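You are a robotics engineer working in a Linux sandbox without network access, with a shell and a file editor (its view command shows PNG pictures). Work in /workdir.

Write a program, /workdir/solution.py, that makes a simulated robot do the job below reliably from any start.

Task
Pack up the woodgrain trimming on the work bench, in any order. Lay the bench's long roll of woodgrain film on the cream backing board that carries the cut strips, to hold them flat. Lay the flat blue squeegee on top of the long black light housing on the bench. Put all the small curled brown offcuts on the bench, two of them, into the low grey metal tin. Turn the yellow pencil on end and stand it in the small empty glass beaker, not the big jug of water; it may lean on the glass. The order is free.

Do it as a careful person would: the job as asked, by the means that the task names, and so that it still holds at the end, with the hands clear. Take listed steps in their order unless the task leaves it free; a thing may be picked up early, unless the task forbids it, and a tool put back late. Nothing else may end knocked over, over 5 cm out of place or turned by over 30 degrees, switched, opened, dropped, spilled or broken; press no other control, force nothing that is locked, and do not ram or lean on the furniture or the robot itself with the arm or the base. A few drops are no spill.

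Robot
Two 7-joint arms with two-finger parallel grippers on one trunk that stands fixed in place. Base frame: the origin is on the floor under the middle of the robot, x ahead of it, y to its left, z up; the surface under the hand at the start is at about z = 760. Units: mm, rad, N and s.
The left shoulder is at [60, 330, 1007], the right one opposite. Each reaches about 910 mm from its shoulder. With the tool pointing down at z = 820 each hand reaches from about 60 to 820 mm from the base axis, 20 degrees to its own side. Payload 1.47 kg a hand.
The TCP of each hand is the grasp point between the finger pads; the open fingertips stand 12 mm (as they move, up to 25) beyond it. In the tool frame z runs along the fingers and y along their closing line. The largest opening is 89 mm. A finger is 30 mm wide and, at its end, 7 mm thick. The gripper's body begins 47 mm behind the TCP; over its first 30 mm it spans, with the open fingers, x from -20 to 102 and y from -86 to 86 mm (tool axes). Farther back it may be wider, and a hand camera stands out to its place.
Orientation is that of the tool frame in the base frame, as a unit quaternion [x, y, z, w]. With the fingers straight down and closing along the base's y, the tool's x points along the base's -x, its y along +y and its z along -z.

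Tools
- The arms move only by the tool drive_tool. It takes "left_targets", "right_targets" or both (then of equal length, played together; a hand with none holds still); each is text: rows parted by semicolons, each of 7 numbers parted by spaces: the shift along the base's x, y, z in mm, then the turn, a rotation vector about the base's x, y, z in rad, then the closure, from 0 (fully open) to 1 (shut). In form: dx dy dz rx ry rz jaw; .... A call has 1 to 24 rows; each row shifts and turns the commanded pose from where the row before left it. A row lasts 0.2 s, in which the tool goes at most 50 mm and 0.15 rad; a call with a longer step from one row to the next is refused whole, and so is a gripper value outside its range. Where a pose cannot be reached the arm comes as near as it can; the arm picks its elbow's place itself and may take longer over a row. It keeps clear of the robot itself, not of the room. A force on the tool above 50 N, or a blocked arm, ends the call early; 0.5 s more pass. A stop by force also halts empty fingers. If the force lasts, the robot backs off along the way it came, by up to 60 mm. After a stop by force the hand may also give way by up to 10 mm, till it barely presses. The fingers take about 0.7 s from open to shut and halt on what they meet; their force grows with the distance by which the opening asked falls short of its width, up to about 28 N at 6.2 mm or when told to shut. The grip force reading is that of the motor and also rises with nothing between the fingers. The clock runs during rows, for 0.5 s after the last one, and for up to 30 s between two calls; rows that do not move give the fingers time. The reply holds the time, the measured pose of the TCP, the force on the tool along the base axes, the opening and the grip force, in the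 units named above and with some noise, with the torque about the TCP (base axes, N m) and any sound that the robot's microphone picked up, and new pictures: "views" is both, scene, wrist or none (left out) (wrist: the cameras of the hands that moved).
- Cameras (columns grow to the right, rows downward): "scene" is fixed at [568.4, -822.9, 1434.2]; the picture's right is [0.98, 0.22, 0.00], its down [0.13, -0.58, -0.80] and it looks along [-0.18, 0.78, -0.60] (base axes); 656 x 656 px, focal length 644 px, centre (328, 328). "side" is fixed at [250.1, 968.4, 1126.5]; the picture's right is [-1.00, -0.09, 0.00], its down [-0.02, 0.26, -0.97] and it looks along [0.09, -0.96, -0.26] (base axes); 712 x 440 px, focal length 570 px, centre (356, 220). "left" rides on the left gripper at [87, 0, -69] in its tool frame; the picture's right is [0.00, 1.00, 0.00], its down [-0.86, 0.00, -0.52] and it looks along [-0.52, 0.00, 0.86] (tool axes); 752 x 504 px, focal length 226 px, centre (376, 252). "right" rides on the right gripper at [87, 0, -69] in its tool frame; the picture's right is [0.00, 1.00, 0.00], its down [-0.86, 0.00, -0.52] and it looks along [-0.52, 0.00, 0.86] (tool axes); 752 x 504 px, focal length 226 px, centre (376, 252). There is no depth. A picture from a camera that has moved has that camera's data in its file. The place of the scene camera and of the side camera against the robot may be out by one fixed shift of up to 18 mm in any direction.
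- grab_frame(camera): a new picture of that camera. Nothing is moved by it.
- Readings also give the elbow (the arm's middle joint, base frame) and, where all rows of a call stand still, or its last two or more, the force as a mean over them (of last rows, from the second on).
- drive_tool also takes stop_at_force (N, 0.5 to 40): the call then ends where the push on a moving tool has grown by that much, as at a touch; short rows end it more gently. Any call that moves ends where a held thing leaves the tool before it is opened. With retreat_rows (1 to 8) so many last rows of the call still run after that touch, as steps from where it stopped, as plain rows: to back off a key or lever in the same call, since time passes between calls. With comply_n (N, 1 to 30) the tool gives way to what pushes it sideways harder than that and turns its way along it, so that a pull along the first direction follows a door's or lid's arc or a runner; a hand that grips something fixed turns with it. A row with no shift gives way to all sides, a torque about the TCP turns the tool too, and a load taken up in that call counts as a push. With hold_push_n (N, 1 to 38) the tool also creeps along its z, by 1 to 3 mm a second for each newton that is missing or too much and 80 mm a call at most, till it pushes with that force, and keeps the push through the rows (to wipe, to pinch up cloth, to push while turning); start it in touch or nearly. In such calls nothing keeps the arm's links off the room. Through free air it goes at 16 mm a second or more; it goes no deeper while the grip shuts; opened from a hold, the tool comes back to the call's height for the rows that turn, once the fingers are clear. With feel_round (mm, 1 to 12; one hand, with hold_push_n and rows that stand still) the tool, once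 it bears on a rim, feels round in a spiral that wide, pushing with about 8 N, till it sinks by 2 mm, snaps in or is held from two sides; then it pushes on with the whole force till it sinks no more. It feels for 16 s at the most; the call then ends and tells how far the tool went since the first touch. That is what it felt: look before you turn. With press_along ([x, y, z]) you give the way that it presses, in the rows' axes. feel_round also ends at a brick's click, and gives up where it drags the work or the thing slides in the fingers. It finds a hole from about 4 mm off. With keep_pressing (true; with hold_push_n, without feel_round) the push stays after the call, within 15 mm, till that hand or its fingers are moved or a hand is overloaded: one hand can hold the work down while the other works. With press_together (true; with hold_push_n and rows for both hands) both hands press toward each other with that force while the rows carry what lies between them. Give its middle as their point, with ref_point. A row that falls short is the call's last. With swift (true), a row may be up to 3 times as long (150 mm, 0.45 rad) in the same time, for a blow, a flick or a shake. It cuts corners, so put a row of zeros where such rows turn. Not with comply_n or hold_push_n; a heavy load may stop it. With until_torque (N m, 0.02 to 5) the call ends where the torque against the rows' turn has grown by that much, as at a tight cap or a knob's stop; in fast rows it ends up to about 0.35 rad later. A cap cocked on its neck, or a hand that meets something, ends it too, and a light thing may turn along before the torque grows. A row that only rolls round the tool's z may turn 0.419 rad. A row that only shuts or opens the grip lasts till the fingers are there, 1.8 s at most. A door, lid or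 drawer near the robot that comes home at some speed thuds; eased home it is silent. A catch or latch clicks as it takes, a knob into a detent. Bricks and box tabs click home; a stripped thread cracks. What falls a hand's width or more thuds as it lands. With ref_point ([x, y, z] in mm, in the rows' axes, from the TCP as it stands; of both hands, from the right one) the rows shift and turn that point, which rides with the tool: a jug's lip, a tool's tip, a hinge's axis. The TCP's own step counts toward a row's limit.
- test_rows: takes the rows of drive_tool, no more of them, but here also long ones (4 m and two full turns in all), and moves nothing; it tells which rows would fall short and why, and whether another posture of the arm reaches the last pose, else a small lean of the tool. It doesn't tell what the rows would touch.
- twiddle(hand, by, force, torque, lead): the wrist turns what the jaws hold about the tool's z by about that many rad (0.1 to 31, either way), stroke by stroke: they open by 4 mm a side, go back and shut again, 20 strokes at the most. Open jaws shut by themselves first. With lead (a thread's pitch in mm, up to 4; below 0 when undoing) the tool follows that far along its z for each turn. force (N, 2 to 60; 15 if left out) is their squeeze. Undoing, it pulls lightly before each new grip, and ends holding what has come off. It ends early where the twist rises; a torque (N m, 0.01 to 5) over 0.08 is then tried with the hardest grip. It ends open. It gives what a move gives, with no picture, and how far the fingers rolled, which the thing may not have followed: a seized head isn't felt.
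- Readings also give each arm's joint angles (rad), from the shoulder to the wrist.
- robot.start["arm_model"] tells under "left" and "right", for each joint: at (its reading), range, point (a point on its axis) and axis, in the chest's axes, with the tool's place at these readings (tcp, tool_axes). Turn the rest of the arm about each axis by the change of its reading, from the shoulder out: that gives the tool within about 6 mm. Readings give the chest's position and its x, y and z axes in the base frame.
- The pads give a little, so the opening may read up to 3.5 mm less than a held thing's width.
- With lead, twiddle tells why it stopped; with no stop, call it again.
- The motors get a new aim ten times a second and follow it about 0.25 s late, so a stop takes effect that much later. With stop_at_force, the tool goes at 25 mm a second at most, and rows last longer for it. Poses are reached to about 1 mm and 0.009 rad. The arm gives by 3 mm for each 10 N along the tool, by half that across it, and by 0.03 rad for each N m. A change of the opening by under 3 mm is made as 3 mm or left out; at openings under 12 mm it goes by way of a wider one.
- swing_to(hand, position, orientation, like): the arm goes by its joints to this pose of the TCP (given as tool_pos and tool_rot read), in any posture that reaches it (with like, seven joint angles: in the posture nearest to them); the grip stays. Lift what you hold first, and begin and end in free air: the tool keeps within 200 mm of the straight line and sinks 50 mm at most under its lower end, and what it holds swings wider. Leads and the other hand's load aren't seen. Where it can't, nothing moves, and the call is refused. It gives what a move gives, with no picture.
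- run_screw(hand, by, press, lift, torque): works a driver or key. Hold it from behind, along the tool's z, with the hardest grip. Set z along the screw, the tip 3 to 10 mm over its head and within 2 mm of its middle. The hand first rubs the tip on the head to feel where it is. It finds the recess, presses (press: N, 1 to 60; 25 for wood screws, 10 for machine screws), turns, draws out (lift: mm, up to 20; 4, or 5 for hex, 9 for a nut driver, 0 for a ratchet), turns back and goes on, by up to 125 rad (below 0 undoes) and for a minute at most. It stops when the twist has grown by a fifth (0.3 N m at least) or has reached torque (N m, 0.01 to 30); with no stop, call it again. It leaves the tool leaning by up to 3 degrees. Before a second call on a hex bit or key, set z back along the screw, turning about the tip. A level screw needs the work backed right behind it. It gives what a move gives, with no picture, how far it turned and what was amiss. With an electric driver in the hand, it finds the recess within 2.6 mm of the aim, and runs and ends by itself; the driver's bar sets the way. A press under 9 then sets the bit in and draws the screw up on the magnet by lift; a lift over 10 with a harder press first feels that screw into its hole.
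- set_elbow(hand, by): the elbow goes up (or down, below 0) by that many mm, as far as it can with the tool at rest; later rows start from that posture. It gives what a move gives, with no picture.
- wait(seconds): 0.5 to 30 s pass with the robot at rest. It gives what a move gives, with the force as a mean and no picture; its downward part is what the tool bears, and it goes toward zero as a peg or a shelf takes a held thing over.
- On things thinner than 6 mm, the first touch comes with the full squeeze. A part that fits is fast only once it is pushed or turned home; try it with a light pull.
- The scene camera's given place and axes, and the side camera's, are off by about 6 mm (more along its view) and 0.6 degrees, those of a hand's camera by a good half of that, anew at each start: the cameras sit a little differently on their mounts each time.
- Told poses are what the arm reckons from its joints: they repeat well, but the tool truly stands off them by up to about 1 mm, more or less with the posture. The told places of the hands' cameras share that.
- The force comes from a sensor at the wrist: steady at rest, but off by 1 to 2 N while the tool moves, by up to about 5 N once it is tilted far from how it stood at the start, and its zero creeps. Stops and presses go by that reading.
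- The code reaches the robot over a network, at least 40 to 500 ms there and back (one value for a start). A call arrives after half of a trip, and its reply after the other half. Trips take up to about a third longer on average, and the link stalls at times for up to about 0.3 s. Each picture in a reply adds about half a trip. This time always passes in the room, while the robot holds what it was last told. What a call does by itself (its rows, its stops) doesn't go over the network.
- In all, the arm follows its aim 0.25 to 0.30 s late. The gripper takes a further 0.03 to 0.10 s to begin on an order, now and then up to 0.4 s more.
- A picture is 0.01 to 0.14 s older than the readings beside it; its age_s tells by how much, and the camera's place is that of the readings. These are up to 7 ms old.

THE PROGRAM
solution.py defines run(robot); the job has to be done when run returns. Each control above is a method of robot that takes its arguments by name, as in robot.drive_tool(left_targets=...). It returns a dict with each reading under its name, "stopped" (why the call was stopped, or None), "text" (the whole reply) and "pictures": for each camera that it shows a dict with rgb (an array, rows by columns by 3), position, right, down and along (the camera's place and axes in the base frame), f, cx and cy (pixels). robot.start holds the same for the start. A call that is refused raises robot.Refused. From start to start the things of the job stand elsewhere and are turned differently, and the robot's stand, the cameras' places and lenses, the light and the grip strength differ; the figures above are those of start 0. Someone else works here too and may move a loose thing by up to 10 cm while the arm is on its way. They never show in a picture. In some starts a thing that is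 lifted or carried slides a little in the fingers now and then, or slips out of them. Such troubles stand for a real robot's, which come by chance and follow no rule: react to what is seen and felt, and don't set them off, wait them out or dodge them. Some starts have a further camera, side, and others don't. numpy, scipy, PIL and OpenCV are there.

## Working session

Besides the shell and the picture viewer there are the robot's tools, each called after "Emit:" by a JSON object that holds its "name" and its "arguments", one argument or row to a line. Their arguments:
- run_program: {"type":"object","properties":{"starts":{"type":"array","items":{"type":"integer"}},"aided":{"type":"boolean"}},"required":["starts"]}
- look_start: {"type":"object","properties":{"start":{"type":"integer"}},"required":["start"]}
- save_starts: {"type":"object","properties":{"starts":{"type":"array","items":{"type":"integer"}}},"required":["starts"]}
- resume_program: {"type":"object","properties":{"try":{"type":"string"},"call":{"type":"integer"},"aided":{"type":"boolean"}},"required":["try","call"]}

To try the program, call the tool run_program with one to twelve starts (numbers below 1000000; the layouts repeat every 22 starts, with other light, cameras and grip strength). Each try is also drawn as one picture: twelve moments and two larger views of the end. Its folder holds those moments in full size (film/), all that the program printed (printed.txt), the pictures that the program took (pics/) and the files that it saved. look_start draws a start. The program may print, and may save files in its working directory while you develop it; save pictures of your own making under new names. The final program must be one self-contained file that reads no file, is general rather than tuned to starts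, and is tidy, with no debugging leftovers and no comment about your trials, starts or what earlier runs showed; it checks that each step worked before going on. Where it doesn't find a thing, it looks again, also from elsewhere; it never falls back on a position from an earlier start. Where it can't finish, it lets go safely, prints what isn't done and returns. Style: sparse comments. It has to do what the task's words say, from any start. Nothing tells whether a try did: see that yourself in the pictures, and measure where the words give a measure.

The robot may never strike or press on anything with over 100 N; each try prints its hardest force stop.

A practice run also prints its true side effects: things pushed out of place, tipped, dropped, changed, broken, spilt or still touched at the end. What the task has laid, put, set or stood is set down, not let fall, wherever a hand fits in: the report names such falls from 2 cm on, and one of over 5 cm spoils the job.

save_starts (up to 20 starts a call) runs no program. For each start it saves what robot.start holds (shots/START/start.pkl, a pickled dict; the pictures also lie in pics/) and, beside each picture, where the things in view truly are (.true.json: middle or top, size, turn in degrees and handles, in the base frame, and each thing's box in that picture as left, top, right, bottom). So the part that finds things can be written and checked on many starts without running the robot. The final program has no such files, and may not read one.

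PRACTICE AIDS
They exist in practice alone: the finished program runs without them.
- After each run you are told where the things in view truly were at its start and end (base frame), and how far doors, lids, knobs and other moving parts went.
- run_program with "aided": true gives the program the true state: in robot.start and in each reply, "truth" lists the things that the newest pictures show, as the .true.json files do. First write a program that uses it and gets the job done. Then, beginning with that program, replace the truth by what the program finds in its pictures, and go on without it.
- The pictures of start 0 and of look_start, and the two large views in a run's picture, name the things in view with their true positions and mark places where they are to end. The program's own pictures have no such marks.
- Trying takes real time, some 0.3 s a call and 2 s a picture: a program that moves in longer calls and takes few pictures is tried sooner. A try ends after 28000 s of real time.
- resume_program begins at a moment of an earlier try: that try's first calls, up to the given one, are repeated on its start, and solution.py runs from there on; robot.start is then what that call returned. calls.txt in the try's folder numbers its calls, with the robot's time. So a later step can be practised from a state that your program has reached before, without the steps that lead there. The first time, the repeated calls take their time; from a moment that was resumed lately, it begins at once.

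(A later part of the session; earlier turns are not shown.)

Emit:
{"name": "run_program", "arguments": {
  "starts": [2,3,5,8,13,15,17,19],
  "aided": true
}}

```text
start 2: the program ran to its end; ended at 117 s after 86 calls; force stops 0; side effects: offcut is still touched; picture: runs/007_start2/film.png
truly, at the start (base frame, mm): roll of teak film middle [414.0, 120.0, 794.0], turned -90.0 degrees; waxed backing board middle [550.0, 70.0, 762.0], turned -90.0 degrees; felt-edged squeegee middle [412.0, 527.0, 768.0], turned -10.0 degrees; bare light housing middle [819.0, 29.0, 785.0], turned 71.0 degrees; curled offcut middle [370.0, 383.0, 768.0], turned 21.0 degrees; scrap tin middle [389.0, -364.0, 785.0], turned -56.0 degrees; curled offcut middle [283.0, 262.0, 768.0], turned -56.0 degrees; pencil middle [325.0, -43.0, 764.0], turned 56.0 degrees; lab beaker middle [242.0, -252.0, 807.0], turned 28.0 degrees; short woodgrain strip middle [518.0, -67.0, 764.0], turned -90.0 degrees; narrow woodgrain strip middle [487.0, 70.0, 764.0], turned -90.0 degrees; long woodgrain strip middle [552.0, 70.0, 764.0], turned -90.0 degrees; wide woodgrain strip middle [598.0, 70.0, 764.0], turned -90.0 degrees; short woodgrain strip middle [518.0, 207.0, 764.0], turned -90.0 degrees
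truly, at the end (base frame, mm): roll of teak film middle [562.0, -22.0, 797.0], turned -95.0 degrees; waxed backing board middle [550.0, 70.0, 762.0], turned -90.0 degrees; felt-edged squeegee middle [820.0, 30.0, 817.0], turned -19.0 degrees; bare light housing middle [819.0, 29.0, 785.0], turned 71.0 degrees; curled offcut middle [384.0, -141.0, 823.0], turned -102.0 degrees; scrap tin middle [389.0, -364.0, 785.0], turned -56.0 degrees; curled offcut middle [283.0, 262.0, 768.0], turned -56.0 degrees; pencil middle [325.0, -43.0, 764.0], turned 56.0 degrees; lab beaker middle [242.0, -252.0, 807.0], turned 28.0 degrees; short woodgrain strip middle [518.0, -67.0, 764.0], turned -90.0 degrees; narrow woodgrain strip middle [487.0, 70.0, 764.0], turned -90.0 degrees; long woodgrain strip middle [552.0, 70.0, 764.0], turned -90.0 degrees; wide woodgrain strip middle [598.0, 70.0, 764.0], turned -90.0 degrees; teaspoon middle [550.0, -390.0, 767.0], turned -12.0 degrees; short woodgrain strip middle [518.0, 207.0, 764.0], turned -90.0 degrees; ruler middle [750.0, -235.0, 761.0], turned -2.0 degrees
truly, parts that move: kitchen scale tare button slides from 0 (shut) to 2 (open) mm: -0 at the start, -0 to -0 on the way, -0 at the end; glass cleaner trigger turns from 0 (shut) to 20 (open) degrees: -0 at the start, -0 to -0 on the way, -0 at the end
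short roll 2.335294117647095
short squeegee 3.523686932408964
SETBACK the left arm did not arrive (None)

start 3: the program ran to its end; ended at 307 s after 172 calls; force stops 0; side effects: none; picture: runs/007_start3/film.png
truly, at the start (base frame, mm): roll of teak film middle [400.0, 286.0, 794.0], turned 90.0 degrees; waxed backing board middle [550.0, 70.0, 762.0], turned -90.0 degrees; felt-edged squeegee middle [251.0, 218.0, 768.0], turned 1.0 degrees; bare light housing middle [734.0, 99.0, 785.0], turned -90.0 degrees; curled offcut middle [315.0, 71.0, 768.0], turned 63.0 degrees; scrap tin middle [403.0, -351.0, 785.0], turned 93.0 degrees; curled offcut middle [258.0, 109.0, 768.0], turned 126.0 degrees; pencil middle [424.0, -41.0, 764.0], turned -80.0 degrees; lab beaker middle [261.0, -275.0, 807.0], turned -51.0 degrees; short woodgrain strip middle [518.0, 207.0, 764.0], turned -90.0 degrees; narrow woodgrain strip middle [487.0, 70.0, 764.0], turned -90.0 degrees; long woodgrain strip middle [552.0, 70.0, 764.0], turned -90.0 degrees; wide woodgrain strip middle [598.0, 70.0, 764.0], turned -90.0 degrees; short woodgrain strip middle [518.0, -67.0, 764.0], turned -90.0 degrees; yellow duster middle [575.0, 476.0, 761.0], its own corners [[469.0, 576.0, 761.0], [471.0, 382.0, 762.0], [668.0, 383.0, 764.0], [667.0, 577.0, 762.0]], 100% lying open
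truly, at the end (base frame, mm): roll of teak film middle [583.0, 70.0, 785.0], turned -90.0 degrees; waxed backing board middle [550.0, 70.0, 762.0], turned -90.0 degrees; felt-edged squeegee middle [735.0, 99.0, 817.0], turned 180.0 degrees; bare light housing middle [734.0, 99.0, 785.0], turned -90.0 degrees; curled offcut middle [404.0, -351.0, 772.0], turned -94.0 degrees; scrap tin middle [403.0, -351.0, 785.0], turned 93.0 degrees; curled offcut middle [401.0, -375.0, 772.0], turned -93.0 degrees; pencil middle [256.0, -292.0, 838.0], turned -110.0 degrees; lab beaker middle [261.0, -275.0, 807.0], turned -51.0 degrees; teaspoon middle [550.0, -390.0, 767.0], turned -12.0 degrees; measuring jug middle [550.0, -525.0, 832.0], turned -90.0 degrees; short woodgrain strip middle [518.0, -67.0, 764.0], turned -90.0 degrees
truly, parts that move: kitchen scale tare button slides from 0 (shut) to 2 (open) mm: -0 at the start, -0 to -0 on the way, -0 at the end; left bench drawer slides from 0 (shut) to 320 (open) mm: 0 at the start, 0 to 0 on the way, 0 at the end
short roll 2.6352941176470495
short squeegee 2.583267639506289
short offcut 1.0714285714285552
SETBACK the offcut slipped out of the fingers
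short offcut 16.871428571428623
short pencil 0.17489529838303497

start 5: the program ran to its end; ended at 285 s after 161 calls; force stops 0; side effects: none; picture: runs/007_start5/film.png
truly, at the start (base frame, mm): roll of teak film middle [389.0, 150.0, 794.0], turned -91.0 degrees; waxed backing board middle [550.0, 20.0, 762.0], turned -90.0 degrees; felt-edged squeegee middle [239.0, 262.0, 768.0], turned 3.0 degrees; bare light housing middle [786.0, 4.0, 785.0], turned -100.0 degrees; curled offcut middle [291.0, 403.0, 768.0], turned 121.0 degrees; scrap tin middle [336.0, -219.0, 785.0], turned -107.0 degrees; curled offcut middle [453.0, -78.0, 768.0], turned -95.0 degrees; pencil middle [283.0, 45.0, 764.0], turned 59.0 degrees; lab beaker middle [261.0, -367.0, 807.0], turned 155.0 degrees; short woodgrain strip middle [518.0, -117.0, 764.0], turned -90.0 degrees; narrow woodgrain strip middle [487.0, 20.0, 764.0], turned -90.0 degrees; short woodgrain strip middle [518.0, 157.0, 764.0], turned -90.0 degrees; long woodgrain strip middle [552.0, 20.0, 764.0], turned -90.0 degrees
truly, at the end (base frame, mm): roll of teak film middle [584.0, 19.0, 785.0], turned -90.0 degrees; waxed backing board middle [550.0, 20.0, 762.0], turned -90.0 degrees; felt-edged squeegee middle [779.0, -36.0, 817.0], turned -155.0 degrees; bare light housing middle [786.0, 4.0, 785.0], turned -100.0 degrees; curled offcut middle [335.0, -219.0, 772.0], turned 27.0 degrees; scrap tin middle [336.0, -219.0, 785.0], turned -107.0 degrees; curled offcut middle [355.0, -216.0, 772.0], turned -156.0 degrees; pencil middle [255.0, -383.0, 839.0], turned -110.0 degrees; lab beaker middle [261.0, -367.0, 807.0], turned 155.0 degrees; short woodgrain strip middle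 [518.0, -117.0, 764.0], turned -90.0 degrees; teaspoon middle [550.0, -440.0, 767.0], turned -12.0 degrees; measuring jug middle [550.0, -575.0, 832.0], turned -90.0 degrees; narrow woodgrain strip middle [487.0, 20.0, 764.0], turned -90.0 degrees
short roll 4.335294117647095
short squeegee 2.3994901859206266
short offcut 0.7714285714286007
short offcut 16.671428571428578
short pencil -0.32510470161696503

start 8: the program ran to its end; ended at 328 s after 180 calls; force stops 0; side effects: none; picture: runs/007_start8/film.png
truly, at the start (base frame, mm): roll of teak film middle [464.0, 120.0, 794.0], turned -90.0 degrees; waxed backing board middle [600.0, 70.0, 762.0], turned -90.0 degrees; felt-edged squeegee middle [386.0, 499.0, 768.0], turned 88.0 degrees; bare light housing middle [835.0, 56.0, 785.0], turned 88.0 degrees; curled offcut middle [295.0, 76.0, 768.0], turned 60.0 degrees; scrap tin middle [426.0, -258.0, 785.0], turned -91.0 degrees; curled offcut middle [315.0, 147.0, 768.0], turned -92.0 degrees; pencil middle [401.0, -12.0, 764.0], turned 81.0 degrees; lab beaker middle [323.0, -195.0, 807.0], turned 18.0 degrees; short woodgrain strip middle [568.0, -67.0, 764.0], turned -90.0 degrees; narrow woodgrain strip middle [537.0, 70.0, 764.0], turned -90.0 degrees; long woodgrain strip middle [602.0, 70.0, 764.0], turned -90.0 degrees; short woodgrain strip middle [568.0, 207.0, 764.0], turned -90.0 degrees
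truly, at the end (base frame, mm): roll of teak film middle [633.0, 68.0, 784.0], turned -90.0 degrees; waxed backing board middle [600.0, 70.0, 762.0], turned -90.0 degrees; felt-edged squeegee middle [837.0, 56.0, 817.0], turned 161.0 degrees; bare light housing middle [836.0, 56.0, 785.0], turned 88.0 degrees; curled offcut middle [427.0, -263.0, 772.0], turned -81.0 degrees; scrap tin middle [426.0, -258.0, 785.0], turned -91.0 degrees; curled offcut middle [423.0, -240.0, 772.0], turned 102.0 degrees; pencil middle [313.0, -206.0, 838.0], turned -135.0 degrees; lab beaker middle [323.0, -195.0, 807.0], turned 18.0 degrees; measuring jug middle [600.0, -525.0, 832.0], turned -90.0 degrees; teaspoon middle [600.0, -390.0, 767.0], turned -12.0 degrees; short woodgrain strip middle [568.0, -67.0, 764.0], turned -90.0 degrees
truly, parts that move: left bench drawer slides from 0 (shut) to 320 (open) mm: 0 at the start, 0 to 0 on the way, 0 at the end; middle bench drawer slides from 0 (shut) to 320 (open) mm: 0 at the start, 0 to 0 on the way, 0 at the end
short roll 2.6352941176470495
SETBACK squeegee moved by 94
SETBACK the squeegee slipped out of the fingers
short squeegee 7.723686932408896
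short offcut -0.1285714285713766
short offcut 16.371428571428623
short pencil 1.174895298383035

start 13: the program ran to its end; ended at 240 s after 154 calls; force stops 0; side effects: none; picture: runs/007_start13/film.png
truly, at the start (base frame, mm): roll of teak film middle [414.0, 170.0, 794.0], turned -90.0 degrees; waxed backing board middle [550.0, 120.0, 762.0], turned -90.0 degrees; felt-edged squeegee middle [372.0, 572.0, 768.0], turned 115.0 degrees; bare light housing middle [724.0, 120.0, 785.0], turned -90.0 degrees; curled offcut middle [314.0, 99.0, 768.0], turned 26.0 degrees; scrap tin middle [400.0, -140.0, 785.0], turned -90.0 degrees; curled offcut middle [372.0, 417.0, 768.0], turned 86.0 degrees; pencil middle [251.0, 115.0, 764.0], turned 70.0 degrees; lab beaker middle [279.0, -224.0, 807.0], turned -136.0 degrees; short woodgrain strip middle [518.0, 257.0, 764.0], turned -90.0 degrees; narrow woodgrain strip middle [487.0, 120.0, 764.0], turned -90.0 degrees; yellow duster middle [575.0, 526.0, 761.0], its own corners [[469.0, 626.0, 761.0], [471.0, 432.0, 762.0], [668.0, 433.0, 764.0], [667.0, 627.0, 762.0]], 100% lying open; long woodgrain strip middle [552.0, 120.0, 764.0], turned -90.0 degrees; short woodgrain strip middle [518.0, -17.0, 764.0], turned -90.0 degrees; wide woodgrain strip middle [598.0, 120.0, 764.0], turned -90.0 degrees
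truly, at the end (base frame, mm): roll of teak film middle [586.0, 111.0, 785.0], turned -91.0 degrees; waxed backing board middle [550.0, 120.0, 762.0], turned -90.0 degrees; felt-edged squeegee middle [724.0, 120.0, 817.0], turned -90.0 degrees; bare light housing middle [724.0, 120.0, 785.0], turned -90.0 degrees; curled offcut middle [400.0, -141.0, 772.0], turned 36.0 degrees; scrap tin middle [400.0, -140.0, 785.0], turned -90.0 degrees; curled offcut middle [415.0, -127.0, 772.0], turned -133.0 degrees; pencil middle [271.0, -240.0, 838.0], turned 65.0 degrees; lab beaker middle [279.0, -224.0, 807.0], turned -136.0 degrees; measuring jug middle [550.0, -475.0, 832.0], turned -90.0 degrees; teaspoon middle [550.0, -340.0, 767.0], turned -12.0 degrees; short woodgrain strip middle [518.0, -17.0, 764.0], turned -90.0 degrees
truly, parts that move: kitchen scale tare button slides from 0 (shut) to 2 (open) mm: -0 at the start, -0 to -0 on the way, -0 at the end
short roll 1.9352941176471177
short squeegee 2.645454545454527
short offcut 0.27142857142860066
short offcut 16.871428571428623
short pencil 1.274895298382944

start 15: the program ran to its end; ended at 141 s after 92 calls; force stops 0; side effects: offcut is still touched; squeegee was dropped, not set down; felt-edged squeegee was let fall 5 cm into its place; picture: runs/007_start15/film.png
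truly, at the start (base frame, mm): roll of teak film middle [464.0, 120.0, 794.0], turned -90.0 degrees; waxed backing board middle [600.0, 70.0, 762.0], turned -90.0 degrees; felt-edged squeegee middle [439.0, 444.0, 768.0], turned 119.0 degrees; bare light housing middle [854.0, 57.0, 785.0], turned -71.0 degrees; curled offcut middle [323.0, 476.0, 768.0], turned -95.0 degrees; scrap tin middle [369.0, -321.0, 785.0], turned -154.0 degrees; curled offcut middle [407.0, -12.0, 768.0], turned 167.0 degrees; pencil middle [334.0, 92.0, 764.0], turned -21.0 degrees; lab beaker middle [334.0, -19.0, 807.0], turned 158.0 degrees; short woodgrain strip middle [568.0, 207.0, 764.0], turned -90.0 degrees; short woodgrain strip middle [568.0, -67.0, 764.0], turned -90.0 degrees; narrow woodgrain strip middle [537.0, 70.0, 764.0], turned -90.0 degrees; long woodgrain strip middle [602.0, 70.0, 764.0], turned -90.0 degrees; yellow duster middle [625.0, 476.0, 761.0], its own corners [[519.0, 576.0, 761.0], [521.0, 382.0, 762.0], [718.0, 383.0, 764.0], [717.0, 577.0, 762.0]], 100% lying open
truly, at the end (base frame, mm): roll of teak film middle [599.0, 58.0, 799.0], turned -93.0 degrees; waxed backing board middle [604.0, 71.0, 762.0], turned -91.0 degrees; felt-edged squeegee middle [674.0, 308.0, 773.0], turned 144.0 degrees; bare light housing middle [854.0, 57.0, 785.0], turned -71.0 degrees; curled offcut middle [420.0, -144.0, 828.0], turned -142.0 degrees; scrap tin middle [369.0, -321.0, 785.0], turned -154.0 degrees; curled offcut middle [407.0, -12.0, 768.0], turned 167.0 degrees; pencil middle [334.0, 92.0, 764.0], turned -21.0 degrees; lab beaker middle [334.0, -19.0, 807.0], turned 158.0 degrees; short woodgrain strip middle [570.0, -65.0, 764.0], turned -91.0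 degrees; narrow woodgrain strip middle [541.0, 72.0, 764.0], turned -91.0 degrees; long woodgrain strip middle [606.0, 71.0, 764.0], turned -91.0 degrees; wide woodgrain strip middle [652.0, 70.0, 764.0], turned -91.0 degrees; teaspoon middle [600.0, -390.0, 767.0], turned -12.0 degrees; short woodgrain strip middle [574.0, 209.0, 764.0], turned -91.0 degrees; ruler middle [800.0, -235.0, 761.0], turned -2.0 degrees
truly, parts that move: glass cleaner trigger turns from 0 (shut) to 20 (open) degrees: -0 at the start, -0 to -0 on the way, -0 at the end
short roll 3.735294117647072
SETBACK the squeegee slipped out of the fingers
SETBACK the squeegee slipped out of the fingers
NO PLAN Thing(kind='squeegee', x=674.0, y=308.0, yaw=144.0, z=764.0, quality=0.0)
SETBACK the left arm did not arrive (None)

start 17: the program crashed; ended at 12 s after 5 calls; force stops 0; side effects: none; picture: runs/007_start17/film.png
truly, at the start (base frame, mm): roll of teak film middle [459.0, 79.0, 794.0], turned -85.0 degrees; waxed backing board middle [600.0, 70.0, 762.0], turned -90.0 degrees; felt-edged squeegee middle [338.0, 518.0, 768.0], turned -84.0 degrees; bare light housing middle [856.0, 32.0, 785.0], turned 96.0 degrees; curled offcut middle [286.0, 349.0, 768.0], turned 7.0 degrees; scrap tin middle [442.0, -219.0, 785.0], turned 18.0 degrees; curled offcut middle [373.0, 123.0, 768.0], turned -45.0 degrees; pencil middle [298.0, -43.0, 764.0], turned -51.0 degrees; lab beaker middle [311.0, -217.0, 807.0], turned -16.0 degrees; short woodgrain strip middle [568.0, -67.0, 764.0], turned -90.0 degrees; narrow woodgrain strip middle [537.0, 70.0, 764.0], turned -90.0 degrees; short woodgrain strip middle [568.0, 207.0, 764.0], turned -90.0 degrees; yellow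 duster middle [625.0, 476.0, 761.0], its own corners [[519.0, 576.0, 761.0], [521.0, 382.0, 762.0], [718.0, 383.0, 764.0], [717.0, 577.0, 762.0]], 100% lying open; long woodgrain strip middle [602.0, 70.0, 764.0], turned -90.0 degrees
truly, at the end (base frame, mm): roll of teak film middle [459.0, 79.0, 794.0], turned -85.0 degrees; waxed backing board middle [600.0, 70.0, 762.0], turned -90.0 degrees; felt-edged squeegee middle [338.0, 518.0, 768.0], turned -84.0 degrees; bare light housing middle [856.0, 32.0, 785.0], turned 96.0 degrees; curled offcut middle [286.0, 349.0, 768.0], turned 7.0 degrees; scrap tin middle [442.0, -219.0, 785.0], turned 18.0 degrees; curled offcut middle [373.0, 123.0, 768.0], turned -45.0 degrees; pencil middle [298.0, -43.0, 764.0], turned -51.0 degrees; lab beaker middle [311.0, -217.0, 807.0], turned -16.0 degrees; narrow woodgrain strip middle [537.0, 70.0, 764.0], turned -90.0 degrees; long woodgrain strip middle [602.0, 70.0, 764.0], turned -90.0 degrees; short woodgrain strip middle [568.0, 207.0, 764.0], turned -90.0 degrees; short woodgrain strip middle [568.0, -67.0, 764.0], turned -90.0 degrees; wide woodgrain strip middle [648.0, 70.0, 764.0], turned -90.0 degrees; measuring jug middle [600.0, -525.0, 832.0], turned -90.0 degrees
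Traceback (most recent call last):
  File "solution.py", line 647, in run
    try: _run(spy)
         ~~~~^^^^^
  File "solution.py", line 547, in run
    job.survey()
    ~~~~~~~~~~^^
  File "solution.py", line 408, in survey
    self.station(arm, x, y * arm.side, 1030, heading * arm.side)
    ~~~~~~~~~~~~^^^^^^^^^^^^^^^^^^^^^^^^^^^^^^^^^^^^^^^^^^^^^^^^
  File "solution.py", line 390, in station
    arm.go(*self.way_to(arm, arm.unwound(np.array([x, y, z, heading, 0.0]))))
    ~~~~~~^^^^^^^^^^^^^^^^^^^^^^^^^^^^^^^^^^^^^^^^^^^^^^^^^^^^^^^^^^^^^^^^^^^
  File "solution.py", line 209, in go
    raise Setback(f'the {self.name} arm did not arrive ({stopped})')
<run_path>.Setback: the left arm did not arrive (None)

start 19: the program ran to its end; ended at 212 s after 150 calls; force stops 0; side effects: none; picture: runs/007_start19/film.png
truly, at the start (base frame, mm): roll of teak film middle [414.0, 70.0, 794.0], turned -90.0 degrees; waxed backing board middle [550.0, 20.0, 762.0], turned -90.0 degrees; felt-edged squeegee middle [298.0, 364.0, 768.0], turned 97.0 degrees; bare light housing middle [724.0, 20.0, 785.0], turned -90.0 degrees; curled offcut middle [331.0, -49.0, 768.0], turned -135.0 degrees; scrap tin middle [417.0, -365.0, 785.0], turned -84.0 degrees; curled offcut middle [273.0, 78.0, 768.0], turned -58.0 degrees; pencil middle [263.0, -99.0, 764.0], turned 178.0 degrees; lab beaker middle [299.0, -344.0, 807.0], turned 138.0 degrees; short woodgrain strip middle [518.0, -117.0, 764.0], turned -90.0 degrees; narrow woodgrain strip middle [487.0, 20.0, 764.0], turned -90.0 degrees; short woodgrain strip middle [518.0, 157.0, 764.0], turned -90.0 degrees; teaspoon middle [550.0, -440.0, 767.0], turned -12.0 degrees; long woodgrain strip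 middle [552.0, 20.0, 764.0], turned -90.0 degrees
truly, at the end (base frame, mm): roll of teak film middle [583.0, 20.0, 787.0], turned -90.0 degrees; waxed backing board middle [550.0, 20.0, 762.0], turned -90.0 degrees; felt-edged squeegee middle [726.0, 19.0, 817.0], turned 0.0 degrees; bare light housing middle [724.0, 20.0, 785.0], turned -90.0 degrees; curled offcut middle [416.0, -365.0, 772.0], turned -95.0 degrees; scrap tin middle [417.0, -365.0, 785.0], turned -84.0 degrees; curled offcut middle [416.0, -385.0, 772.0], turned -90.0 degrees; pencil middle [296.0, -360.0, 838.0], turned 73.0 degrees; lab beaker middle [299.0, -344.0, 807.0], turned 138.0 degrees; short woodgrain strip middle [518.0, -117.0, 764.0], turned -90.0 degrees; teaspoon middle [550.0, -440.0, 767.0], turned -12.0 degrees; measuring jug middle [550.0, -575.0, 832.0], turned -90.0 degrees; narrow woodgrain strip middle [487.0, 20.0, 764.0], turned -90.0 degrees
short roll 5.03529411764714
short squeegee 2.3994901859206266
short offcut 0.6714285714285779
short offcut 17.2714285714286
short pencil -0.22510470161705598
```

```bash
cd /workdir; cat > dev/tr.sh <<'E'
#!/bin/bash
# tr.sh run_start pattern before after
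grep -E -B${3:-3} -A${4:-1} "$2" /workdir/runs/$1/trace.txt | sed -E -e 's/ T\[[^]]*\]//' -e 's/STOP stopped in (row [0-9]+) \((left|right) hand\): the force on the tool changed.*(along as t[a-z ]*|lies on the row[^|]*)/STOP-F /' -e 's/drive_tool/drv/' -e 's/\.0([],])/\1/g' | ( [ -n "$Q" ] && cat || sed -E 's/ q\[[^]]*\]//' ) | cut -c1-${W:-260}
E
chmod +x dev/tr.sh; for s in 3 8 15; do echo == $s; dev/tr.sh 007_start$s "SETBACK.*(slip|moved)" 4 1; done; for s in 2 15 17; do echo == $s; Q=1 dev/tr.sh 007_start$s "not arrive|^5 " 3 0 | tail -5; done
```

```text
== 3
102 188.6 drv right [258.5, 109, 815] h36 t-0 o16.4 F[0.2, 0, -0.2] | offcut [258, 109, 796] y126.0 t0 rel[0, 0, 19]
103 188.6 grab_frame right pic28
104 188.6 test_rows right every row is in reach
105 192.6 drv right [346.2, -172, 838.2] h12 t-0 o9.8 F[0.1, 0.2, -0.4] STOP stopped in row 13 (right hand): the held thing left the tool; the commanded pose is now the measured one | offcut [341, -174, 866] y-78.0 t131 rel[-6, 1, -28]
# SETBACK the offcut slipped out of the fingers
106 194.1 drv right [346.3, -172.1, 838.2] h12 t-0 o19.5 F[0.1, 0.1, -0.1] heard: thud | offcut [328, -174, 768] y129.0 t0 rel[-18, -2, 70]
== 8
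45 87.6 drv left [385.3, 496.7, 859.6] h88 t35 o88.8 F[0.2, 0.2, 0.3]
46 87.6 grab_frame left pic14
47 89.5 drv left [386.6, 497.8, 813.1] h88 t35 o88.8 F[0.2, 0.3, 0.3] | squeegee [333, 527, 768] y88.0 t0 rel[-4, -55, 53]
48 89.5 grab_frame left pic15 | squeegee [304, 543, 768] y87.0 t0
# SETBACK squeegee moved by 94
49 91.2 drv left [386.5, 497.8, 812.8] h88 t35 o88.8 F[0, 0.1, 0.3]
--
63 114.1 drv left [304.4, 545.1, 814.8] h-93 t35 o70.0 F[0, 0.5, -0.3] | squeegee [304, 543, 798] y87.0 t1 rel[-8, 0, 15]
64 114.1 grab_frame left pic19
65 114.1 test_rows left every row is in reach
66 120.7 drv left [740.6, 143.7, 860.7] h-32 t35 o61.2 F[-0.1, 0.9, -0.1] STOP stopped in row 24 (left hand): the held thing left the tool; the commanded pose is now the measured one | roll [633, 68, 784] y-90.0 t79 | squeegee [720, 175, 771] y133.0 t3 rel[-79
# SETBACK the squeegee slipped out of the fingers
67 122.4 drv left [740.6, 143.8, 860.7] h-32 t35 o71.2 F[-0.1, 0.6, 0.1]
== 15
53 90.9 drv left [438.6, 445.9, 814.5] h-61 t35 o70.0 F[0.3, -0.1, -0.5] | squeegee [440, 444, 798] y119.0 t0 rel[-8, 0, 15]
54 90.9 grab_frame left pic16
55 90.9 test_rows left every row is in reach
56 94.7 drv left [649.5, 340.9, 838.2] h-43 t35 o62.4 F[0, -0.1, -0.4] STOP stopped in row 11 (left hand): the held thing left the tool; the commanded pose is now the measured one | squeegee [628, 360, 772] y135.0 t3 rel[-61, 1, 38]
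# SETBACK the squeegee slipped out of the fingers
57 95.9 drv left [649.3, 341.1, 838.2] h-43 t35 o72.4 F[0.1, 0, -0.2]
--
70 110.1 grab_frame left pic20
71 110.1 test_rows left every row is in reach
72 111.8 drv left [626, 360.5, 838.3] h-45 t35 o70.0 F[0.1, -0.2, -0.5] | squeegee [628, 359, 822] y135.0 t3 rel[-7, 0, 15]
73 113.9 drv left [703.9, 265.1, 850.5] h-35 t35 o61.2 F[-0.2, 0, 0.2] STOP stopped in row 6 (left hand): the held thing left the tool; the commanded pose is now the measured one | roll [599, 58, 799] y-93.0 t0 | squeegee [674, 308, 773] y144.0 t1 rel[-85, -17
# SETBACK the squeegee slipped out of the fingers
74 115.4 drv left [704.1, 265.2, 850.5] h-35 t35 o71.2 F[-0.1, 0, 0.1]
== 2
--
84 108.9 test_rows left every row is in reach
85 114.8 drv left [380.5, -33.2, 839.9] h13 t21 o16.4 F[0.1, 0.1, 0.8] q[2.8, -0.9, -1.6, 2.2, -1.4, 1.3, 2.1] | offcut [381, -32, 818] y-77.0 t2 rel[-7, -1, 21]
86 116.8 drv left [382.4, -142.4, 845.2] h-13 t21 o16.4 F[0.1, -0.4, 0] q[3.1, -1.3, -1.6, 1.9, -1.7, 1.5, 1.7] | offcut [383, -142, 824] y-102.0 t2 rel[-7, 0, 20]
# SETBACK the left arm did not arrive (None)
== 15
--
90 132.9 test_rows left every row is in reach
91 137.9 drv left [486.7, 85.4, 835.6] h-35 t4 o16.4 F[-0.1, 0.2, 0] q[2.6, -0.4, -2.1, 2.2, -0.6, 0.8, 0.3] | offcut [487, 85, 817] y-125.0 t4 rel[-1, 0, 19]
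92 140.7 drv left [418.8, -143.3, 846.5] h-52 t6 o16.4 F[-0.2, -0.1, 0] q[3.1, -1.3, -1.6, 1.7, -1.4, 1.4, 0.7] | offcut [420, -144, 828] y-142.0 t7 rel[-1, -1, 19]
# SETBACK the left arm did not arrive (None)
== 17
2 7.0 drv right [260.1, -630.5, 1079.3] h-0 t-0 o88.8 F[-0.3, 0, 0.1] q[-0.3, -0.5, -0.5, 2.1, -0.2, 1.5, -0.8]
3 10.0 drv left [399.5, 89.9, 1030.3] h-160 t0 o88.8 F[0.1, 0.2, 0.1] q[-1.6, -1.7, 0.7, 1.9, 1.3, 2.4, 3.1]
4 10.0 grab_frame left pic2
5 11.8 drv left [404.7, 88.7, 1029.9] h-158 t0 o88.8 F[-0.1, -0.1, 0.2] q[-1.9, -1.9, 0.5, 1.9, 1.6, 2.7, 3.1]
```

```bash
cd /workdir; for s in 2 15; do echo == $s; grep "drive_tool left" runs/007_start$s/trace.txt | tail -28 | sed -E -e 's/ F\[[^]]*\] T\[[^]]*\]//' -e 's/ \|.*//' -e 's/STOP.*//' -e 's/drive_tool left//' | awk 'NR%1==0' | cut -c1-110 | uniq -f5 | head -30; done; for s in 3 5 8 13 19; do echo == $s; grep -E "roll \[" runs/007_start$s/trace.txt | sed -E -e 's/ F\[[^]]*\] T\[[^]]*\] q\[[^]]*\]//' -e 's/STOP[^|]*//' -e 's/drive_tool//' | cut -c1-130 | tail -n +3; done
```

```text
== 2
3 8.8  [400.3, 89.9, 1030.1] h-160 t0 o88.8 q[1.0, -0.2, -0.4, 2.1, -0.1, 1.3, -2.1]
5 11.7  [559.8, 60.3, 1029.5] h-90 t-0 o88.8 q[0.9, 0.3, -0.5, 1.5, 0.1, 1.4, -1.2]
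7 15.4  [339.0, 289.1, 1029.4] h0 t0 o88.8 q[0.7, -0.8, -0.4, 2.4, -0.3, 1.4, 0.4]
9 18.0  [260.4, 631.0, 1079.9] h0 t0 o88.8 q[0.5, -0.9, -0.9, 2.0, -0.7, 1.7, -0.3]
44 68.5  [410.6, 526.2, 1000.3] h-10 t35 o88.8 q[0.6, -1.2, -1.1, 2.6, -0.9, 0.9, -0.1]
45 69.9  [410.2, 527.4, 859.8] h-10 t35 o88.8 q[0.6, -1.1, -1.6, 2.7, -1.3, 0.6, -0.1]
47 71.2  [410.9, 527.9, 812.3] h-10 t35 o88.8 q[0.7, -1.1, -1.8, 2.7, -1.5, 0.5, 0.0]
49 72.1  [409.5, 527.8, 804.4] h-10 t35 o88.8 q[0.7, -1.1, -1.8, 2.7, -1.6, 0.5, 0.0]
50 74.2  [410.6, 526.4, 785.4] h-10 t35 o88.8 q[0.8, -1.1, -1.9, 2.6, -1.7, 0.4, 0.1]
51 75.5  [410.7, 526.4, 785.6] h-10 t35 o70.0 q[0.8, -1.1, -1.9, 2.6, -1.7, 0.4, 0.1]
52 76.9  [410.3, 525.5, 814.9] h-10 t35 o70.0 q[0.7, -1.1, -1.8, 2.7, -1.5, 0.5, 0.0]
55 82.7  [787.8, 68.6, 864.8] h-18 t35 o70.0 q[2.8, -1.3, -1.8, 1.3, -1.7, 0.9, 0.7]
56 83.9  [817.1, 29.1, 870.9] h-19 t35 o70.0 q[3.0, -1.4, -1.8, 1.0, -1.6, 0.9, 0.6]
59 88.3  [817.8, 29.0, 835.1] h-19 t35 o70.0 q[3.0, -1.4, -1.8, 1.0, -1.7, 0.9, 0.6] 
61 89.8  [817.8, 29.0, 835.0] h-19 t35 o88.8 q[3.0, -1.4, -1.8, 1.0, -1.7, 0.9, 0.6]
63 92.7  [817.0, 29.1, 909.9] h-19 t35 o88.8 q[3.0, -1.3, -1.8, 1.0, -1.6, 1.0, 0.6]
73 95.6  [780.8, 44.0, 1000.0] h-19 t35 o88.8 q[2.8, -1.2, -1.7, 1.2, -1.5, 1.1, 0.6]
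74 100.3  [370.8, 381.9, 999.9] h111 t20 o88.8 q[1.4, -0.9, -0.9, 2.3, -0.8, 1.8, 2.7]
75 101.7  [370.6, 382.4, 860.5] h111 t20 o88.8 q[1.4, -0.9, -1.3, 2.5, -1.1, 1.5, 2.8]
77 102.8  [369.7, 383.1, 819.0] h111 t20 o44.4 q[1.5, -0.9, -1.4, 2.6, -1.2, 1.4, 2.8]
80 106.2  [370.3, 382.5, 790.3] h111 t20 o44.4 q[1.5, -0.9, -1.5, 2.6, -1.2, 1.4, 2.9]
81 107.5  [370.6, 382.4, 790.3] h111 t20 o16.4 q[1.5, -0.9, -1.5, 2.6, -1.2, 1.4, 2.9]
82 108.9  [370.4, 381.7, 818.0] h111 t20 o16.4 q[1.5, -0.9, -1.4, 2.6, -1.2, 1.4, 2.8]
85 114.8  [380.5, -33.2, 839.9] h13 t21 o16.4 q[2.8, -0.9, -1.6, 2.2, -1.4, 1.3, 2.1]
86 116.8  [382.4, -142.4, 845.2] h-13 t21 o16.4 q[3.1, -1.3, -1.6, 1.9, -1.7, 1.5, 1.7]
== 15
50 85.5  [437.8, 445.5, 804.6] h-61 t35 o88.8 q[1.1, -1.0, -1.8, 2.5, -0.7, 0.7, -1.2]
51 87.7  [439.0, 445.7, 784.4] h-61 t35 o88.8 q[1.1, -1.1, -1.8, 2.5, -0.8, 0.6, -1.2]
52 89.3  [439.0, 445.9, 784.2] h-61 t35 o70.0 q[1.1, -1.1, -1.8, 2.5, -0.7, 0.6, -1.2]
53 90.9  [438.6, 445.9, 814.5] h-61 t35 o70.0 q[1.1, -1.1, -1.7, 2.5, -0.7, 0.7, -1.2]
56 94.7  [649.5, 340.9, 838.2] h-43 t35 o62.4 q[1.9, -0.9, -2.0, 2.1, -0.7, 0.4, -0.5] 
57 95.9  [649.3, 341.1, 838.2] h-43 t35 o72.4 q[1.9, -0.9, -2.0, 2.1, -0.7, 0.4, -0.5]
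58 97.7  [648.9, 341.2, 1000.4] h-43 t35 o72.4 q[1.7, -0.7, -1.6, 2.0, -0.5, 0.7, -0.6]
59 99.2  [649.1, 340.8, 1000.4] h-43 t35 o88.8 q[1.7, -0.8, -1.6, 2.0, -0.5, 0.7, -0.6]
62 101.6  [627.4, 360.8, 859.5] h-45 t35 o88.8 q[1.8, -0.9, -1.9, 2.1, -0.6, 0.4, -0.6]
64 103.4  [626.4, 361.3, 812.7] h-45 t35 o88.8 q[1.9, -0.9, -2.0, 2.1, -0.7, 0.3, -0.6]
66 104.8  [627.0, 361.9, 804.3] h-45 t35 o88.8 q[1.9, -0.9, -2.1, 2.1, -0.7, 0.3, -0.6]
67 107.0  [626.9, 361.1, 784.7] h-45 t35 o88.8 q[1.9, -1.0, -2.1, 2.1, -0.7, 0.3, -0.6]
68 108.5  [627.8, 359.6, 788.0] h-45 t35 o70.0 q[1.9, -1.0, -2.1, 2.1, -0.7, 0.3, -0.6]
69 110.1  [627.0, 360.9, 815.2] h-45 t35 o70.0 q[1.9, -0.9, -2.0, 2.1, -0.7, 0.3, -0.6]
72 111.8  [626.0, 360.5, 838.3] h-45 t35 o70.0 q[1.8, -0.9, -2.0, 2.1, -0.7, 0.4, -0.6]
73 113.9  [703.9, 265.1, 850.5] h-35 t35 o61.2 q[2.3, -0.8, -2.2, 1.9, -0.7, 0.3, -0.2] 
74 115.4  [704.1, 265.2, 850.5] h-35 t35 o71.2 q[2.3, -0.8, -2.2, 1.9, -0.7, 0.3, -0.2]
75 117.0  [703.5, 265.5, 999.0] h-36 t35 o71.2 q[2.1, -0.7, -1.9, 1.8, -0.5, 0.6, -0.3]
76 118.2  [703.8, 265.5, 1000.1] h-36 t35 o88.8 q[2.1, -0.7, -1.9, 1.8, -0.5, 0.6, -0.3]
80 122.4  [323.5, 474.3, 1000.3] h-5 t0 o88.8 q[0.5, -0.9, -0.7, 2.5, -0.6, 1.5, -0.0]
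81 124.1  [322.5, 476.0, 856.5] h-5 t-0 o88.8 q[0.5, -0.8, -1.1, 2.7, -0.8, 1.0, 0.0]
83 125.8  [323.4, 476.5, 815.8] h-5 t0 o44.4 q[0.6, -0.7, -1.2, 2.8, -0.9, 0.9, 0.1]
85 127.3  [322.7, 476.5, 807.9] h-5 t0 o44.4 q[0.6, -0.7, -1.3, 2.8, -0.9, 0.8, 0.1]
86 129.7  [323.0, 475.1, 787.1] h-5 t-0 o44.4 q[0.7, -0.6, -1.4, 2.8, -0.9, 0.7, 0.1]
87 131.2  [323.4, 475.3, 787.3] h-5 t-0 o16.4 q[0.7, -0.6, -1.4, 2.8, -0.9, 0.8, 0.1]
88 132.9  [322.7, 475.0, 815.4] h-5 t-0 o16.4 q[0.6, -0.7, -1.2, 2.8, -0.9, 0.9, 0.1]
91 137.9  [486.7, 85.4, 835.6] h-35 t4 o16.4 q[2.6, -0.4, -2.1, 2.2, -0.6, 0.8, 0.3]
92 140.7  [418.8, -143.3, 846.5] h-52 t6 o16.4 q[3.1, -1.3, -1.6, 1.7, -1.4, 1.4, 0.7]
== 3
29 60.5  left [409.7, 142.7, 835.2] h-0 t-0 o43.7 | roll [410.0, 145.0, 839.0] y0.0 t11 rel[0, -2, -4]
30 65.8  left [534.6, 70.2, 837.0] h-90 t-0 o43.7 | roll [537.0, 70.0, 841.0] y-90.0 t10 rel[0, -2, -4]
33 71.4  left [535.6, 69.5, 795.3] h-90 t0 o43.7 | roll [538.0, 69.0, 799.0] y-90.0 t11 rel[1, -2, -4]
35 74.3  left [535.2, 69.4, 792.4] h-90 t0 o47.2 | roll [537.0, 70.0, 799.0] y-90.0 t9 rel[-1, -2, -7]
38 78.6  left [535.2, 69.6, 792.5] h-90 t-0 o88.9 | roll [540.0, 70.0, 799.0] y-90.0 t5 rel[0, -5, -7]
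56 106.7  left [520.2, 150.9, 843.7] h-79 t15 o69.8 | roll [543.0, 70.0, 799.0] y-90.0 t0 rel[69, -8, 65] | squeegee [520.0, 152.0
57 111.7  left [736.6, 99.0, 867.3] h0 t15 o69.8 | roll [583.0, 70.0, 785.0] y-90.0 t72 | squeegee [735.0, 99.0, 853.0] y-180.0 t0
== 5
28 54.8  right [534.8, 20.5, 836.1] h90 t0 o43.5 | roll [537.0, 20.0, 838.0] y-90.0 t10 rel[0, 2, -2]
31 60.5  right [534.5, 20.0, 797.0] h90 t0 o43.5 | roll [537.0, 19.0, 799.0] y-90.0 t11 rel[-1, 3, -2]
60 101.4  right [581.2, 75.0, 848.0] h83 t25 o69.9 | roll [584.0, 19.0, 785.0] y-90.0 t72 rel[-77, 10, 34] | squeegee [581.0, 74.0
== 8
28 55.4  right [586.3, 70.2, 836.1] h90 t0 o43.6 | roll [588.0, 69.0, 840.0] y-90.0 t10 rel[-1, 2, -4]
30 57.2  right [584.1, 69.5, 835.9] h90 t-0 o43.6 | roll [586.0, 69.0, 840.0] y-90.0 t11 rel[-1, 2, -4]
31 61.1  right [586.1, 69.8, 795.3] h90 t-0 o43.6 | roll [588.0, 69.0, 799.0] y-90.0 t11 rel[-1, 2, -4]
66 120.7  left [740.6, 143.7, 860.7] h-32 t35 o61.2 | roll [633.0, 68.0, 784.0] y-90.0 t79 | squeegee [720.0, 175.0, 771.0] y133.0
== 13
28 47.9  right [535.6, 120.3, 835.5] h90 t-0 o43.7 | roll [538.0, 120.0, 840.0] y-90.0 t11 rel[0, 2, -4]
31 52.8  right [535.0, 119.8, 794.6] h90 t0 o43.7 | roll [537.0, 120.0, 799.0] y-90.0 t11 rel[0, 2, -4]
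55 87.6  left [539.7, 355.6, 836.1] h17 t0 o69.9 | roll [583.0, 110.0, 785.0] y-92.0 t79 | squeegee [540.0, 355.0, 824.0] y17.0 t0
56 93.2  left [710.0, 137.5, 862.9] h-82 t0 o69.9 | roll [586.0, 111.0, 785.0] y-91.0 t79 | squeegee [710.0, 137.0, 851.0] y-82.0 
== 19
28 45.5  right [534.3, 20.5, 836.8] h90 t-0 o43.6 | roll [536.0, 20.0, 838.0] y-90.0 t14 rel[0, 2, -1]
31 50.6  right [535.8, 20.3, 797.7] h90 t-0 o43.6 | roll [537.0, 20.0, 799.0] y-90.0 t14 rel[0, 1, -1]
33 52.1  right [535.3, 19.7, 798.0] h90 t-0 o46.8 | roll [536.0, 20.0, 799.0] y-90.0 t17 rel[0, 1, -1]
55 79.2  right [724.9, 20.0, 867.8] h0 t25 o70.0 | roll [583.0, 20.0, 787.0] y-90.0 t65 | squeegee [726.0, 19.0, 851.0] y0.0 t1 re
```

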